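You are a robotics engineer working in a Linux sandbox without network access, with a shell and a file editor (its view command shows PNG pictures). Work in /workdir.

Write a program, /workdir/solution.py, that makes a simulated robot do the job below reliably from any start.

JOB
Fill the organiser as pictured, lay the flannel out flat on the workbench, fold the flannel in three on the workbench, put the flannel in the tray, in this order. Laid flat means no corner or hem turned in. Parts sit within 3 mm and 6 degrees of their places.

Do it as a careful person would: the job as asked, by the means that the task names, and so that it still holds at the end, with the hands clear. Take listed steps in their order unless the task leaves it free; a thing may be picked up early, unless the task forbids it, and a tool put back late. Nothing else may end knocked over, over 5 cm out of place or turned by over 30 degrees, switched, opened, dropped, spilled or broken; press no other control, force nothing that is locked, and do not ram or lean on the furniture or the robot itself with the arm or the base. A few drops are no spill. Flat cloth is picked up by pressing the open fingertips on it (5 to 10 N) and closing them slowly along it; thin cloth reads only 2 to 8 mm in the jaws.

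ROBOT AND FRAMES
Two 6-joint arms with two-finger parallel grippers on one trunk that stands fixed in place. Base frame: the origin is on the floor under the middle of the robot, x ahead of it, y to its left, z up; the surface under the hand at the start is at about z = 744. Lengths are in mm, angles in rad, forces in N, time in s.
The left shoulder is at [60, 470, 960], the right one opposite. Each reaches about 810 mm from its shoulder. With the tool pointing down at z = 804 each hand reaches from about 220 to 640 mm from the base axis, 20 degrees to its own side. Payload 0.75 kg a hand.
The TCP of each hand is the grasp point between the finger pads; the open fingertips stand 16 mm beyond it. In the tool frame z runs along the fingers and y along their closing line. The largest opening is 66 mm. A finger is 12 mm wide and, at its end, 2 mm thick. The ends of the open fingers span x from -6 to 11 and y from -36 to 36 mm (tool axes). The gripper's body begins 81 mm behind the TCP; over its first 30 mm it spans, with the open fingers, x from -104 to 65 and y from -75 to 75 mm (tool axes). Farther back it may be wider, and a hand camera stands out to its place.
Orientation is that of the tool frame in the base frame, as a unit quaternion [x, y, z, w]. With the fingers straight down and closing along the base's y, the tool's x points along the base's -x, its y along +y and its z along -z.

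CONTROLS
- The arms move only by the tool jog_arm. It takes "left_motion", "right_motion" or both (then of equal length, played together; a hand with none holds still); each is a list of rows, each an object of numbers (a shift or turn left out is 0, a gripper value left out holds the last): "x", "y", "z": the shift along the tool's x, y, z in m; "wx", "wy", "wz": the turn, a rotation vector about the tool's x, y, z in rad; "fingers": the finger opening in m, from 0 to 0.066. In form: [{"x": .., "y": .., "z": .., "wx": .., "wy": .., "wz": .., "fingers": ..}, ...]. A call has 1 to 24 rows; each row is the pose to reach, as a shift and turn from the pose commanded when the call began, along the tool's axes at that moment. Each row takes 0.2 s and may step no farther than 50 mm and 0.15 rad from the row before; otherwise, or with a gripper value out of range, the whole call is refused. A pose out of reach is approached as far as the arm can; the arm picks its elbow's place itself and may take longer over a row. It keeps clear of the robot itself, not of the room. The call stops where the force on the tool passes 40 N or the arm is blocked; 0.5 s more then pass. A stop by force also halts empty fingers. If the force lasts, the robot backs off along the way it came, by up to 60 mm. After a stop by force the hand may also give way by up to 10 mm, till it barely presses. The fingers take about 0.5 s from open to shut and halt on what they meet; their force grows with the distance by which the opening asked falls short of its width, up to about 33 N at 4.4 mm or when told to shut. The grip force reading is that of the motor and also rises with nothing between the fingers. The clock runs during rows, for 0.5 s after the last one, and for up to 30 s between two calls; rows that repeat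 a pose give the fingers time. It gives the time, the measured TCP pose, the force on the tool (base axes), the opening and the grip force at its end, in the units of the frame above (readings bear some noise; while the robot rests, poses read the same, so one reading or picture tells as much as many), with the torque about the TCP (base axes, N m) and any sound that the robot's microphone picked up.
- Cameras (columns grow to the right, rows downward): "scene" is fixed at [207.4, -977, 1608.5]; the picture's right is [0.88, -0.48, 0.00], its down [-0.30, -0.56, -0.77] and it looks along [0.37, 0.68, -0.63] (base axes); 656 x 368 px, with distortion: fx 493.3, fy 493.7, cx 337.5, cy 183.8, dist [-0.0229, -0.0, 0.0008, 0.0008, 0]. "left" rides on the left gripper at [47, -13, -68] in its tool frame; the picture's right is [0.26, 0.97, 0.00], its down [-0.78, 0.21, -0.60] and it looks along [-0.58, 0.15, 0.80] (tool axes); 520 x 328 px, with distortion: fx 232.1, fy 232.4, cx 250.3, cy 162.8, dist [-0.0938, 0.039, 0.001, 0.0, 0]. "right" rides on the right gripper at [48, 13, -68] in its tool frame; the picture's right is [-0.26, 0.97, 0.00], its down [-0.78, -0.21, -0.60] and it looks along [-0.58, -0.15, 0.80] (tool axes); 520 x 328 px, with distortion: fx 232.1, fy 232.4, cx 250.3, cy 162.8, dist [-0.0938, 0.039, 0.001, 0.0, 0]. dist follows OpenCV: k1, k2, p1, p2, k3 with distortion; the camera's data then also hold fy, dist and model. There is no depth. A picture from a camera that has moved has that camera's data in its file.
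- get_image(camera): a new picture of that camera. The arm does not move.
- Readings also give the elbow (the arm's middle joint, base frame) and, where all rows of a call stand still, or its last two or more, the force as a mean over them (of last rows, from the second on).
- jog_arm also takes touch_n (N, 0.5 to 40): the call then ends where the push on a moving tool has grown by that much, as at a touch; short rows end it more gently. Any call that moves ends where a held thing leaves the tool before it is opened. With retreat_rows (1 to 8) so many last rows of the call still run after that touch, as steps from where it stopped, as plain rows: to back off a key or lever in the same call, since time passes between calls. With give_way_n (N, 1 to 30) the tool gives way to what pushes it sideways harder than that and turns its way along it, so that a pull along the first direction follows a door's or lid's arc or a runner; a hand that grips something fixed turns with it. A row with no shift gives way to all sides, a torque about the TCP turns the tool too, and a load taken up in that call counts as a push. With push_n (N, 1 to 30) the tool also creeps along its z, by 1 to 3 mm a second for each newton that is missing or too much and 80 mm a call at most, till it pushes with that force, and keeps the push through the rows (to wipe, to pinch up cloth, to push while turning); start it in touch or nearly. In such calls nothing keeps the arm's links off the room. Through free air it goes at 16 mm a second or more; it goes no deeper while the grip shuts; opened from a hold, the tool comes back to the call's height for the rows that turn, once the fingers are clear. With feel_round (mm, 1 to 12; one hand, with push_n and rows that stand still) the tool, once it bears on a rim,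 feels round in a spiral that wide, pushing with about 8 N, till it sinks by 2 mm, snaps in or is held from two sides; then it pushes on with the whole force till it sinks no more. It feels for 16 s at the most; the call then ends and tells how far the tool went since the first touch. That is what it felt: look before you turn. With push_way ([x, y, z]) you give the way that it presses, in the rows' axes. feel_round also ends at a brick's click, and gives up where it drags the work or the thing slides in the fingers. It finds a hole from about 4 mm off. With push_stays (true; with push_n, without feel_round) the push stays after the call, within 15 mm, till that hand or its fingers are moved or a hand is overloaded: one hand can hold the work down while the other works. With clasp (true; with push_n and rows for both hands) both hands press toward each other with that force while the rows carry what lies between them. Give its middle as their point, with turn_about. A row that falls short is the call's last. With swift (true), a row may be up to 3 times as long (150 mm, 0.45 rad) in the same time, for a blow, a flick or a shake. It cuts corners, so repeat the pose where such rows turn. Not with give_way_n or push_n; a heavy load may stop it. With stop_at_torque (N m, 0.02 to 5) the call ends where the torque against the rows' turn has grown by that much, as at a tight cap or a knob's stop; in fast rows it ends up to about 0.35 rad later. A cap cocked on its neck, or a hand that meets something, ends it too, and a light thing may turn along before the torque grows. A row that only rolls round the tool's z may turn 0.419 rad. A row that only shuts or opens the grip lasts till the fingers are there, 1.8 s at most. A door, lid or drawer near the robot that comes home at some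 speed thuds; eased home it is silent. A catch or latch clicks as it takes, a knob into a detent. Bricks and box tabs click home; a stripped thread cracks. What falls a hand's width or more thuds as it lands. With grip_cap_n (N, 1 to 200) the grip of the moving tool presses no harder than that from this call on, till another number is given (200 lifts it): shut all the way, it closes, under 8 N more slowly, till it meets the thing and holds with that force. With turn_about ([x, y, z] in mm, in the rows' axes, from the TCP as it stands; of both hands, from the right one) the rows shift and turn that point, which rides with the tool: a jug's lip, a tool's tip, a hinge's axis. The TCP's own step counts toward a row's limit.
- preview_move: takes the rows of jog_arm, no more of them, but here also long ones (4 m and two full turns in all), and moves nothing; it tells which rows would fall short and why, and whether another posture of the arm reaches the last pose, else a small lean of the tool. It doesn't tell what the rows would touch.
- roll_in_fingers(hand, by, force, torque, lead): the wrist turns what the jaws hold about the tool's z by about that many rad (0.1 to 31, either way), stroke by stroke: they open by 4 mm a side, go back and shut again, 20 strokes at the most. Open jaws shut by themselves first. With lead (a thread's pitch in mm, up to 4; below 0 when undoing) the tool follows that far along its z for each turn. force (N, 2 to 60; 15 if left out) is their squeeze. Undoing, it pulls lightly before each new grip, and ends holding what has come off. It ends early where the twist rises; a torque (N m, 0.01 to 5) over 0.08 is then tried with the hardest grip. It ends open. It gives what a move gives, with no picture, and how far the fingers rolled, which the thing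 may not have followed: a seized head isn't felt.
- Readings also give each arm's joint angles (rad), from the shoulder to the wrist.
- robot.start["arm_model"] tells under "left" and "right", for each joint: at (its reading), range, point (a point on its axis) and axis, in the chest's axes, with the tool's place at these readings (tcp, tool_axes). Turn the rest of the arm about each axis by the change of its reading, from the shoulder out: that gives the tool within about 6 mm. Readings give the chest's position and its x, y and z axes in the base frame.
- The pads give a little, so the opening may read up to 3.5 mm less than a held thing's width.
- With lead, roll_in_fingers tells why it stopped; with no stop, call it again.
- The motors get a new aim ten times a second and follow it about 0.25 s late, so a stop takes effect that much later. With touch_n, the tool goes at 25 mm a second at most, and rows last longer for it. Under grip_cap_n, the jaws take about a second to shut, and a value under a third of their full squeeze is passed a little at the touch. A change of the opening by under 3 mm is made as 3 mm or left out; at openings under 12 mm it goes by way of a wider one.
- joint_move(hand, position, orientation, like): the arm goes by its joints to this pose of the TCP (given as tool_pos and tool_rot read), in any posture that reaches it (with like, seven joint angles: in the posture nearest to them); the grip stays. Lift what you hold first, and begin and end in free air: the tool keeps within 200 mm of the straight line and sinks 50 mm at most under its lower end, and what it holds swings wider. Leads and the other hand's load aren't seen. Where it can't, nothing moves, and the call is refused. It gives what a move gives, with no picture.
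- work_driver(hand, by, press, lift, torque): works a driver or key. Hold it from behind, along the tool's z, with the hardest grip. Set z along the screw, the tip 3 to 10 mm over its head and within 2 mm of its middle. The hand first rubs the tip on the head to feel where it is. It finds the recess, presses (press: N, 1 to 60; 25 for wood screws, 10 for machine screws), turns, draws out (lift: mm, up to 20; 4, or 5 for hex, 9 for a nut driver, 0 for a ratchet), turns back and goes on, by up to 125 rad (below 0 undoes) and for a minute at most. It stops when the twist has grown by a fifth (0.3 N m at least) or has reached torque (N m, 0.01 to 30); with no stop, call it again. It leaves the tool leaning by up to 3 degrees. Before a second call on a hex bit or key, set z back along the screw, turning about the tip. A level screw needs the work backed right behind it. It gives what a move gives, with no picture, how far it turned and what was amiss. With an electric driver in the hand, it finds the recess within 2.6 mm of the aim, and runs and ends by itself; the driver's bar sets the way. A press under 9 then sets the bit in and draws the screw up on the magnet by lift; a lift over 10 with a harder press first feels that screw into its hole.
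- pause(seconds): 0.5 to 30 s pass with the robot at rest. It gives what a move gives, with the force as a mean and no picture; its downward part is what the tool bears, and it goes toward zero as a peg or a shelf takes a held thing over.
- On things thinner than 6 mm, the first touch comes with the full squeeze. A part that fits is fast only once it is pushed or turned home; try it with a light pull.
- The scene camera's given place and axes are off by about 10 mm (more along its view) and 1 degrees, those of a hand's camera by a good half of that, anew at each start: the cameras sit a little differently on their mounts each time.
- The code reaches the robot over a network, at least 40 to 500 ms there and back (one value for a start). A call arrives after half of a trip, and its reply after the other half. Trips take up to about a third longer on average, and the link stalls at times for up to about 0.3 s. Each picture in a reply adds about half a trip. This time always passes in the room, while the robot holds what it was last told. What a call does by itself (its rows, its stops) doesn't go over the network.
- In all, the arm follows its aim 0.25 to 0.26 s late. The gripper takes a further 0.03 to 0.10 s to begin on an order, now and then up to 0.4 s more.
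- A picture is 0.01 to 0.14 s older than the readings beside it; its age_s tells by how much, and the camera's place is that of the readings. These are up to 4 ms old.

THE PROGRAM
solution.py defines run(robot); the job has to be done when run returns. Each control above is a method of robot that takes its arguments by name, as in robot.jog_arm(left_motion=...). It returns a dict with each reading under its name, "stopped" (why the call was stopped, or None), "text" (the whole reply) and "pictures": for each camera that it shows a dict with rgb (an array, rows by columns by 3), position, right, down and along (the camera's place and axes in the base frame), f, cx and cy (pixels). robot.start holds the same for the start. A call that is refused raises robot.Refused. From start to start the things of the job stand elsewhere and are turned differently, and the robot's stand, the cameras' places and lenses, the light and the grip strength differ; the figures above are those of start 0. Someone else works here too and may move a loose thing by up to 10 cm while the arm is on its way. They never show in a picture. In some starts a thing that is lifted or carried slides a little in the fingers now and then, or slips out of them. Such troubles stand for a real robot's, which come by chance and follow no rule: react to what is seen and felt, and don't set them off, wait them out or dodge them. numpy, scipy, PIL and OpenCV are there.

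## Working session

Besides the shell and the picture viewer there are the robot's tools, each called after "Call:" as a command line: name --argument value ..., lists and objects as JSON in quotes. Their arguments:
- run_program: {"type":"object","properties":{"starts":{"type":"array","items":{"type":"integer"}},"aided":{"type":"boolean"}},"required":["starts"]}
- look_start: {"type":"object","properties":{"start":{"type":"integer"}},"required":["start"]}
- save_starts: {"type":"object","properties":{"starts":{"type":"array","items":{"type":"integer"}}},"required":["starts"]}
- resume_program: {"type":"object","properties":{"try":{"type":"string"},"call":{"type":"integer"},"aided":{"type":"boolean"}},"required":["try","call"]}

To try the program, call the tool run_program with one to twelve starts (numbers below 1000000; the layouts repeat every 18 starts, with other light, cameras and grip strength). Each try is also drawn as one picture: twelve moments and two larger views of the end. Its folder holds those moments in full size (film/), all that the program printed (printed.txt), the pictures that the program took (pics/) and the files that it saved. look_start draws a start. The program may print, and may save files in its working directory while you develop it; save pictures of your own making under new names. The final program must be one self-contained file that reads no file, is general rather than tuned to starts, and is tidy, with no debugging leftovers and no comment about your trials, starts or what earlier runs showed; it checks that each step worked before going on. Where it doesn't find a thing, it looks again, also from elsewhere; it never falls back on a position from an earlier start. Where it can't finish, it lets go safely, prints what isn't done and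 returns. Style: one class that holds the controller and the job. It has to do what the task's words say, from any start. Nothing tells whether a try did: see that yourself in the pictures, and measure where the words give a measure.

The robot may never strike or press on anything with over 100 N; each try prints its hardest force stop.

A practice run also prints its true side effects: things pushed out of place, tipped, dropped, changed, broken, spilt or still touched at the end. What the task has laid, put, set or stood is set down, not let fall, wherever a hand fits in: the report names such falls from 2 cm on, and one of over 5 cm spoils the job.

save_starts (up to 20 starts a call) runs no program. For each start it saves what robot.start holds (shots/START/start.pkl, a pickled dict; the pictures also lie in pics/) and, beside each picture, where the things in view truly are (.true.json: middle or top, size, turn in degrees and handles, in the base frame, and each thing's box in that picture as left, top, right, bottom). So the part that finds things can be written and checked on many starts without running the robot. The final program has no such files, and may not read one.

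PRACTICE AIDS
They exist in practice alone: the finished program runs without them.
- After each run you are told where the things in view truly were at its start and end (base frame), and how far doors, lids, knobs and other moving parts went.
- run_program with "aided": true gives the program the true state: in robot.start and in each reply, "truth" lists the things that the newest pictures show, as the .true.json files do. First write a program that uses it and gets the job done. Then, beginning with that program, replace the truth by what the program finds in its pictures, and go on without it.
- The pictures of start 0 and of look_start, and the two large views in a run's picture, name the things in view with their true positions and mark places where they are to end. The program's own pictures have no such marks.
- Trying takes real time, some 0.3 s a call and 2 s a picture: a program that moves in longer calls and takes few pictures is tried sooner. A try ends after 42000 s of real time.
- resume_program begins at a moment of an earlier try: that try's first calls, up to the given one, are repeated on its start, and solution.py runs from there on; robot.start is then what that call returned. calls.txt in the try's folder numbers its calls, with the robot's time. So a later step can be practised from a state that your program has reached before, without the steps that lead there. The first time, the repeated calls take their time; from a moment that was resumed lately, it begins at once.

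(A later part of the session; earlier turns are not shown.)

```bash
cd /workdir && ls && wc -l src/* && cat build.py dev.py sub.py o.sh
```

```text
build.py
dev.py
ds.py
e1.py
e2.py
e3.py
e4.py
e5.py
e6.py
e7.py
e8.py
exp_base.py
fing.py
job.py
kin.py
lay.py
lib.py
mont.py
o.sh
off.py
pics
pnp.py
pv.py
runs
shots
solution.py
src
start0
sub.py
t1.py
t10.py
t11.py
t12.py
t13.py
t2.py
t3.py
t4.py
t5.py
t6.py
t7.py
t8.py
t9.py
tab.py
tmp
   20 src/00_head.py
   22 src/05_init.py
   68 src/10_math.py
  183 src/20_arm.py
  144 src/30_pictures.py
  230 src/40_calib.py
   44 src/45_clear.py
  256 src/50_parts.py
  304 src/60_fill.py
   29 src/70_cloth.py
 1300 total
"""build.py                 -> final solution.py
   build.py exp.py [run mark] -> dev solution (dev.py + exp.py's main(job)); with run/mark embeds the state for resume_program"""
import sys,glob,pickle,base64,zlib
body=''.join(open(f).read() for f in sorted(glob.glob('src/*.py'))).rstrip()+'\n'
open('job.py','w').write(body)
if len(sys.argv)==1:
    open('solution.py','w').write(body+'\n\ndef run(robot):\n    FacialJob(robot).run()\n')
elif sys.argv[1]!='-':
    s=body+open('dev.py').read()+open(sys.argv[1]).read()
    if len(sys.argv)>2:
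        n,st=pickle.load(open(f'runs/{sys.argv[2]}/log.pkl','rb'))['marks'][sys.argv[3]]
        n+=int(open(f'runs/{sys.argv[2]}/calls.txt').read().strip().split('\n')[-1].split()[0])-len(pickle.load(open(f'runs/{sys.argv[2]}/log.pkl','rb'))['log'])+1
        s+=f'\nSTATE={base64.b64encode(zlib.compress(pickle.dumps(st)))!r}\n'; print('resume at call',n)
    open('solution.py','w').write(s); compile(s,'s','exec')

import pickle, copy, time, traceback, base64, zlib
np.set_printoptions(precision=1, suppress=True, linewidth=200)
class Rec:
    """Logs every call with a snapshot of the controller."""
    def __init__(s, robot):
        s.r = robot; s.start = robot.start; s.Refused = robot.Refused; s.log = [dict(robot.start)]; s.job = None; s.marks = {}
    def __getattr__(s, name):
        def call(**kw):
            r = getattr(s.r, name)(**kw); d = dict(r); d['call'] = (name, kw); d['cpu'] = time.process_time(); s.log.append(d)
            if r.get('stopped'): print(f'   [call {len(s.log)-1}] STOPPED', r['stopped'])
            return r
        return call
class Dev(FacialJob):
    def n(s): return len(s.robot.log) - 1
    def say(s, *a): print(f'[{s.n()}]', *a)
    def mark(s, name):
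        s.robot.marks[name] = (s.n(), copy.deepcopy({k: v for k, v in s.__dict__.items() if k not in ('robot', 'views', 'keep')})); s.say('MARK', name)
    def truth(s):
        D = {}
        for r in s.robot.log:
            for t in r.get('truth', []): D[t['name']] = t
        return D
STATE = None
def run(robot):
    import io, contextlib
    rec = Rec(robot)
    if STATE:
        job = Dev.__new__(Dev); job.robot = rec; job.__dict__.update(pickle.loads(zlib.decompress(base64.b64decode(STATE)))); job.views = []
    else:
        job = Dev(rec)
    job.keep = []
    with open('out.txt', 'w') as f, contextlib.redirect_stdout(f):
        try: main(job)
        except Exception: print(traceback.format_exc())
    pickle.dump(dict(log=rec.log, marks=rec.marks, keep=job.keep), open('log.pkl', 'wb'))
def st(j, t='', pic=('scene',)):
    for c in pic: j.robot.get_image(camera=c)
    f = j.truth().get('flannel', {})
    j.say(t, *[f"{h[0]} {j.apply(j.tool(h), j.TIP) - [0, 0, j.bench]} o{a.opening} F{a.force}" for h, a in j.arms.items()], str(f.get('own_corners')).replace('.0', ''), f.get('lies_open'), f.get('top_z'))
def tp(j, h, x, y, z, yaw, pitch=None):
    p = np.array([x, y, j.bench + z]); return j.tip_pose(p, yaw, j.least_pitch(h, p, yaw) if pitch is None else pitch)
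def corners(j, off=(3, 4)): return np.array(j.truth()['flannel']['own_corners'])[:, :2] + off
def near(j, h, p, yaw, z=3):
    for d in sorted(range(-60, 61, 3), key=abs):
        y = j.wrap(yaw + d + 45 * j.SIDE[h], 180) - 45 * j.SIDE[h]; t = j.least_pitch(h, np.r_[p, j.bench + z], y)
        if t is not None and t > -40: j.say('grasp', h, p, 'yaw', round(y), 'off', d, 'pitch', t); return tp(j, h, *p, z, y, t)
def leaned(j, h, p, R, least=0):
    p = np.array(p, float) + [0, 0, j.bench]; o = j.unit(np.r_[(p - j.arms[h].shoulder[:3, 3])[:2], 0])
    for a in range(least, 90, 2):
        M = j.frame(p, Rotation.from_rotvec(np.cross(o, [0, 0, 1]) * np.radians(a)).as_matrix() @ R) @ j.frame(-j.TIP)
        if j.joints(h, M)[2] > .7: break
    if not j.reaches(h, M): j.say('limit', h, p, a, j.joints(h, M))
    return M
TN = {'cleanser': 'cleanser bottle', 'toner': 'rose toner flask', 'serum': 'serum dropper bottle', 'clay pot': 'clay mask pot', 'cup': 'mask mixing cup', 'eye balm': 'eye balm pot'}
def tomine(j):
    o = j.truth()['facial organiser']; return j.landmark('organiser') @ inv(j.frame((*o['centre'][:2], o['foot_top_z'][1]), j.turn('Z', o['yaw'] + 90)))
"""sub(file, name, text): replace a method (or append it); rep(file, old, new)"""
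import re,glob
def path(f): return glob.glob(f'src/{f}*.py')[0]
def sub(f,name,text):
    p=path(f); s=open(p).read(); m=re.search(r'(    @\w+\n)?    def %s\(.*?(?=\n\n    (?:def |@|# |[A-Z_]+ =)|\Z)'%name,s,re.S); text=text.strip('\n')
    if m: s=(s[:m.start()]+text+s[m.end():]) if text else s[:m.start()].rstrip('\n')+s[m.end():]
    else: s=s.rstrip('\n')+'\n\n'+text
    open(p,'w').write(s.rstrip('\n')+'\n')
def rep(f,old,new):
    p=path(f); s=open(p).read(); assert s.count(old)>=1,(f,old); open(p,'w').write(s.replace(old,new))
def cut(f,a,b,new):
    p=path(f); s=open(p).read(); i=s.index(a); k=s.index(b,i); open(p,'w').write(s[:i]+new+s[k:])
for d in runs/$1*; do echo "== $d"; sed -E 's/array//g; s/ +/ /g; s/\[ /[/g; s/ \]/]/g; s/\b0\././g; s/^\[[0-9]+\] (at|in|down|hole|label|last|carry) /~\1 /' $d/out.txt | grep -Ev "${2:-ZZZ}" | tr '\n' '\r' | sed 's/\r~/; /g' | tr '\r' '\n' | cut -c1-400; done
```

```bash
cd /workdir && cat src/00_head.py src/05_init.py src/10_math.py src/20_arm.py
```

```text
"""Fill the facial organiser, then spread the flannel, fold it in three and put it in the tray.

Lengths are in mm and poses are 4x4 matrices in the base frame. Joint angles are in rad; other
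angles are in degrees.
"""
import itertools
from types import SimpleNamespace

import cv2
import numpy as np
from numpy.linalg import inv, norm
from scipy.spatial.transform import Rotation


class FacialJob:
    """The controller of both arms and the job that it does."""

    class Trouble(Exception):
        """Something that keeps the job from going on."""

    def __init__(self, robot):
        self.robot = robot
        start = robot.start
        self.bench = 744.0
        self.places, self.parts, self.sightings, self.seated = {}, {}, [], []
        self.arms = {}
        for hand in self.HANDS:
            model = start["arm_model"][hand]
            self.arms[hand] = SimpleNamespace(
                shoulder=self.frame(np.round(np.add(start["chest position"], model["point"][1]))),
                limits=np.array(model["range"])[self.JOINTS], errors=np.zeros(17), lead=np.zeros((2, 6)),
                aim_unsure=False, tints=np.empty((0, 2)), cast=np.zeros(2), level=self.BENCH_LEVEL)
        self.read(start)
        for hand, arm in self.arms.items():
            arm.goal, arm.aim = arm.read, self.aim_for(arm, arm.q, 0)
            arm.mount = inv(arm.read) @ self.given_camera(start["pictures"][hand])

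    @classmethod
    def given_camera(cls, picture):
        axes = np.column_stack([picture["right"], picture["down"], picture["along"]])
        return cls.frame(picture["position"], Rotation.from_matrix(axes).as_matrix())

    # ------------------------------------------------------------------ geometry

    @staticmethod
    def frame(position=(0, 0, 0), rotation=None):
        pose = np.eye(4)
        pose[:3, 3] = position
        if rotation is not None:
            pose[:3, :3] = rotation
        return pose

    @staticmethod
    def turn(axes, *degrees):
        """The rotation by the given angles about moving axes, such as "ZY"."""
        return Rotation.from_euler(axes, degrees, degrees=True).as_matrix().reshape(3, 3)

    @classmethod
    def twist(cls, vector):
        """The pose for a shift and a rotation vector."""
        return cls.frame(vector[:3], Rotation.from_rotvec(vector[3:]).as_matrix())

    @staticmethod
    def untwist(pose):
        return np.r_[pose[:3, 3], Rotation.from_matrix(pose[:3, :3]).as_rotvec()]

    @classmethod
    def between(cls, first, second, share):
        return first @ cls.twist(cls.untwist(inv(first) @ second) * share)

    @classmethod
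    def raised(cls, pose, height):
        return cls.frame((0, 0, height)) @ pose

    @classmethod
    def downward(cls, yaw=0.0, pitch=0.0, roll=0.0):
        """A tool orientation; a pitch above zero points the fingers back under the camera."""
        return cls.turn("ZYX", yaw, pitch, roll) @ np.diag([-1.0, 1.0, -1.0])

    @staticmethod
    def apply(pose, points):
        return np.asarray(points, float) @ pose[:3, :3].T + pose[:3, 3]

    @staticmethod
    def unit(vectors):
        return vectors / np.maximum(norm(vectors, axis=-1, keepdims=True), 1e-9)

    @staticmethod
    def bearing(vector):
        return float(np.degrees(np.arctan2(vector[1], vector[0])))

    @staticmethod
    def wrap(degrees, period=360.0):
        return (degrees + period / 2) % period - period / 2

    @staticmethod
    def solve(misfit, start, softness, spread, rounds=3):
        """Robust Gauss-Newton. The unknowns are expected within `spread` of zero.

        Gives the unknowns and the information that the misfit holds about them.
        """
        x = np.array(start, float)
        for _ in range(rounds):
            base = misfit(x)
            slope = np.array([misfit(x + d) - base for d in np.diag(spread * 1e-3)]).T / (spread * 1e-3)
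            weighted = slope.T / (1 + (base / softness) ** 2)
            information = weighted @ slope
            x -= np.linalg.solve(information + np.diag(spread ** -2.0), weighted @ base + x / spread ** 2)
        return x, information

    # ------------------------------------------------------------------ arms

    HANDS = ("left", "right")
    SIDE = {"left": 1, "right": -1}
    JOINTS = [0, 1, 3, 4, 5, 6]
    JOINT_SIGN = {"left": np.array([-1, 1, 1, -1, 1, -1]), "right": np.ones(6)}
    UPPER_ARM, ELBOW_OFFSET, FOREARM, WRIST = 300.0, 59.5, 300.0, 199.7
    LEAST_STEP = np.array([0.4, 0.6, 0.6, 1.2, 1.2, 3]) * 1e-3
    STIFFNESS = np.array([100, 265, 227, 60, 45, 40])
    WIDE = 66.0
    HEADROOM = 125.0
    TIP = np.array([3.0, 0.0, 16.5])

    def chain(self, q):
        """The tool pose relative to the shoulder."""
        q = np.degrees(q)
        upper = self.turn("ZY", *q[:2])
        fore = self.turn("ZY", q[0], q[1] + q[2])
        tool = fore @ self.turn("ZYZ", *q[3:])
        elbow = upper @ [self.ELBOW_OFFSET, 0, self.UPPER_ARM]
        return self.frame(elbow + fore[:, 2] * self.FOREARM + tool[:, 2] * self.WRIST, tool)

    def unchain(self, pose):
        """The joint angles for a tool pose relative to the shoulder; stretched if it is too far."""
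        wrist = pose[:3, 3] - self.WRIST * pose[:3, 2]
        upper, fore = np.hypot(self.ELBOW_OFFSET, self.UPPER_ARM), self.FOREARM
        crook = np.arctan2(self.ELBOW_OFFSET, self.UPPER_ARM)
        bend = np.arccos(np.clip((wrist @ wrist - upper ** 2 - fore ** 2) / (2 * upper * fore), -1, 1))
        waist = np.arctan2(wrist[1], wrist[0])
        lean = np.arctan2(norm(wrist[:2]), wrist[2]) - np.arctan2(fore * np.sin(bend), upper + fore * np.cos(bend))
        rest = self.turn("ZY", *np.degrees([waist, lean + bend])).T @ pose[:3, :3]
        return np.array([waist, lean - crook, bend + crook, np.arctan2(rest[1, 2], rest[0, 2]),
                         np.arccos(np.clip(rest[2, 2], -1, 1)), np.arctan2(rest[2, 1], -rest[2, 0])])

    def shoulder(self, hand, errors=None):
        errors = self.arms[hand].errors if errors is None else errors
        return self.arms[hand].shoulder @ self.twist(np.r_[errors[12:17], 0])

    def mount(self, hand, errors=None):
        """The pose of the hand's camera in its tool frame."""
        errors = self.arms[hand].errors if errors is None else errors
        return self.arms[hand].mount @ self.twist(errors[6:12])

    def tool(self, hand, q=None, errors=None):
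        """The calibrated tool pose for joint readings, by default the present ones."""
        arm = self.arms[hand]
        errors = arm.errors if errors is None else errors
        return self.shoulder(hand, errors) @ self.chain((arm.q if q is None else q) + errors[:6])

    def joints(self, hand, pose):
        """The joint readings at which the tool truly has this pose."""
        return self.unchain(inv(self.shoulder(hand)) @ pose) - self.arms[hand].errors[:6]

    def reaches(self, hand, pose):
        """Whether the pose lies clear of the joints' limits, of a stretched elbow or wrist and of the arm's foot."""
        q, limits = self.joints(hand, pose), self.arms[hand].limits
        body = self.apply(pose, [(0, 0, 0), (0, 0, -self.WRIST), (-30, 0, -110)]) - self.arms[hand].shoulder[:3, 3]
        return bool(np.all(q > limits[:, 0] + 0.07) and np.all(q < limits[:, 1] - 0.07)
                    and 0.4 < q[2] < 2.62 and q[4] > 0.35 and abs(q[3]) < 1.9 and norm(body[:, :2], axis=1).min() > 150)

    def pressing(self, hand, pose, force, point=TIP):
        """The pose to go to, so that the soft joints press a point of the tool down with this force at the given pose."""
        q = self.joints(hand, pose)
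        heights = np.array([self.apply(self.tool(hand, q + step), point)[2] for step in np.eye(7, 6) * 1e-3])
        return self.tool(hand, q - (heights[:6] - heights[6]) * force / self.STIFFNESS)

    def read(self, reply):
        """Take over the readings of a reply."""
        for hand, arm in self.arms.items():
            arm.read = self.frame(reply[hand + "_tool_pos"],
                                  Rotation.from_quat(reply[hand + "_tool_rot"]).as_matrix())
            motors = np.array(reply[hand + "_joint angles"])[self.JOINTS] * self.JOINT_SIGN[hand]
            derived = self.unchain(inv(arm.shoulder) @ arm.read)
            arm.q = derived if np.abs(derived - motors).max() < 0.02 else motors
            arm.opening = reply[hand + "_opening"]
            arm.force = np.array(reply[hand + "_contact_force"], float)

    def send(self, aims, fingers=None, **options):
        """Play lists of aims (uncalibrated poses, by hand). Gives why it was stopped, or None."""
        fingers = fingers or {}
        count = len(next(iter(aims.values())))
        steps, last = [], {hand: self.arms[hand].aim for hand in aims}
        for k in range(count):
            moves = [self.untwist(inv(last[hand]) @ aims[hand][k]) for hand in aims]
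            cuts = int(max(max(norm(m[:3]) / 48, norm(m[3:]) / 0.145) for m in moves)) + 1
            steps += [(k, {hand: self.between(last[hand], aims[hand][k], cut / cuts) for hand in aims})
                      for cut in range(1, cuts + 1)]
            last = steps[-1][1]
        for first in range(0, len(steps), 24):
            batch, motions = steps[first:first + 24], {}
            for hand in aims:
                rows = motions[hand + "_motion"] = []
                for k, poses in batch:
                    move = self.untwist(inv(self.arms[hand].aim) @ poses[hand]) * [1e-3, 1e-3, 1e-3, 1, 1, 1]
                    rows.append(dict(zip(("x", "y", "z", "wx", "wy", "wz"), map(float, move))))
                    if hand in fingers:
                        opening = np.broadcast_to(fingers[hand], count)[k]
                        rows[-1]["fingers"] = float(np.clip(opening, 0, self.WIDE)) / 1000
            reply = self.robot.jog_arm(**motions, **options)
            self.read(reply)
            if reply["stopped"]:
                for arm in self.arms.values():
                    arm.aim, arm.aim_unsure = arm.read, True
                return reply["stopped"]
            for hand in aims:
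                self.arms[hand].aim = batch[-1][1][hand]
                self.arms[hand].aim_unsure |= "out of reach" in reply["text"]
        return None

    def aim_for(self, arm, q, way):
        """The aim that brings the joints to these readings against weight and friction, going the given ways."""
        reach = np.sin(q[1])
        sag = np.array([0, 14.3 + 14.2 * reach, 7.3, 0, 0, 0])
        friction = np.array([2.4, 11.1 + 8.8 * reach, 7.6, 4.2, 4.4, 3.5])
        learnt = (arm.lead[0] * (1 - way) + arm.lead[1] * (1 + way)) / 2
        return arm.shoulder @ self.chain(q + (way * friction - sag) / 1000 + learnt)

    def follow(self, paths, fingers=None, free=True, **options):
        """Lead the tools through calibrated poses. What is left over after a move through free air is learnt."""
        aims, ends = {}, {}
        for hand, path in paths.items():
            arm = self.arms[hand]
            aims[hand], before, way = [], arm.q, np.zeros(6)
            for pose in path:
                q = self.joints(hand, pose)
                moves = np.abs(q - before) > self.LEAST_STEP
                way, before = np.where(moves, np.sign(q - before), way), np.where(moves, q, before)
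                aims[hand].append(self.aim_for(arm, q, way))
            ends[hand], arm.goal = (q, way), path[-1]
        stopped = self.send(aims, fingers, **options)
        for hand, (q, way) in ends.items():
            arm = self.arms[hand]
            if stopped:
                arm.goal = self.tool(hand)
            elif free and (arm.aim_unsure or np.abs(q - arm.q).max() > 0.025):
                arm.aim, arm.aim_unsure = self.aim_for(arm, arm.q, way), False
            elif free:
                share = np.where([way < 0, way > 0], 0.6, 0.15 * np.abs(way))
                arm.lead = np.clip(arm.lead + share * np.clip(q - arm.q, -0.015, 0.015), -0.03, 0.03)
        return stopped

    def line(self, hand, start, goal, shares):
        """Poses on a straight line, turning the way round that the wrist can go."""
        first, last = self.joints(hand, start), self.joints(hand, goal)
        return [self.frame(start[:3, 3] + (goal[:3, 3] - start[:3, 3]) * share,
                           self.tool(hand, first + (last - first) * share)[:3, :3]) for share in shares]

    def travel(self, routes, speed=180.0, fingers=None, free=True, **options):
        """Move one or both hands through equally many waypoints, easing in and out."""
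        routes = {hand: [self.tool(hand)] + list(route) for hand, route in routes.items()}
        spans = []
        for hand, route in routes.items():
            q = np.array([self.joints(hand, pose) for pose in route])
            lengths = norm(np.diff([pose[:3, 3] for pose in route], axis=0), axis=1)
            spans.append(np.maximum(lengths / (speed * 0.2), np.abs(np.diff(q, axis=0)).max(1) / 0.125))
        marks = np.r_[0, np.cumsum(np.max(spans, axis=0) + 1e-6)]
        count = int(marks[-1]) + (1 if marks[-1] < 0.5 else 2)
        pace = np.minimum(np.minimum(np.arange(count) + 1, np.arange(count)[::-1] + 0.6), 2.0)
        progress = np.interp(np.cumsum(pace) / pace.sum() * marks[-1], marks, np.arange(len(marks)))
        legs = np.minimum(progress.astype(int), len(marks) - 2)
        paths = {hand: [pose for leg in np.unique(legs)
                        for pose in self.line(hand, route[leg], route[leg + 1], progress[legs == leg] - leg)]
                 for hand, route in routes.items()}
        return self.follow(paths, fingers, free, **options)

    def move(self, hand, *route, speed=180.0, opening=None, free=True, **options):
        fingers = None if opening is None else {hand: opening}
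        return self.travel({hand: route}, speed, fingers, free, **options)

    def settle(self, goals, within=1.0, point=TIP, tries=6):
        """Nudge the tools till a point on them lies over its goal; the height counts less."""
        for _ in range(tries):
            astray = {hand: [goal] for hand, goal in goals.items()
                      if norm((self.apply(goal, point) - self.apply(self.tool(hand), point)) * [1, 1, 0.4]) > within}
            if not astray or self.follow(astray):
                break

    def grip(self, openings, rows=1, **options):
        """Move the fingers evenly to the openings while the arms hold still."""
        fingers = {hand: np.linspace(self.arms[hand].opening, opening, rows + 1)[1:]
                   for hand, opening in openings.items()}
        return self.send({hand: [self.arms[hand].aim] * rows for hand in openings}, fingers, **options)
```

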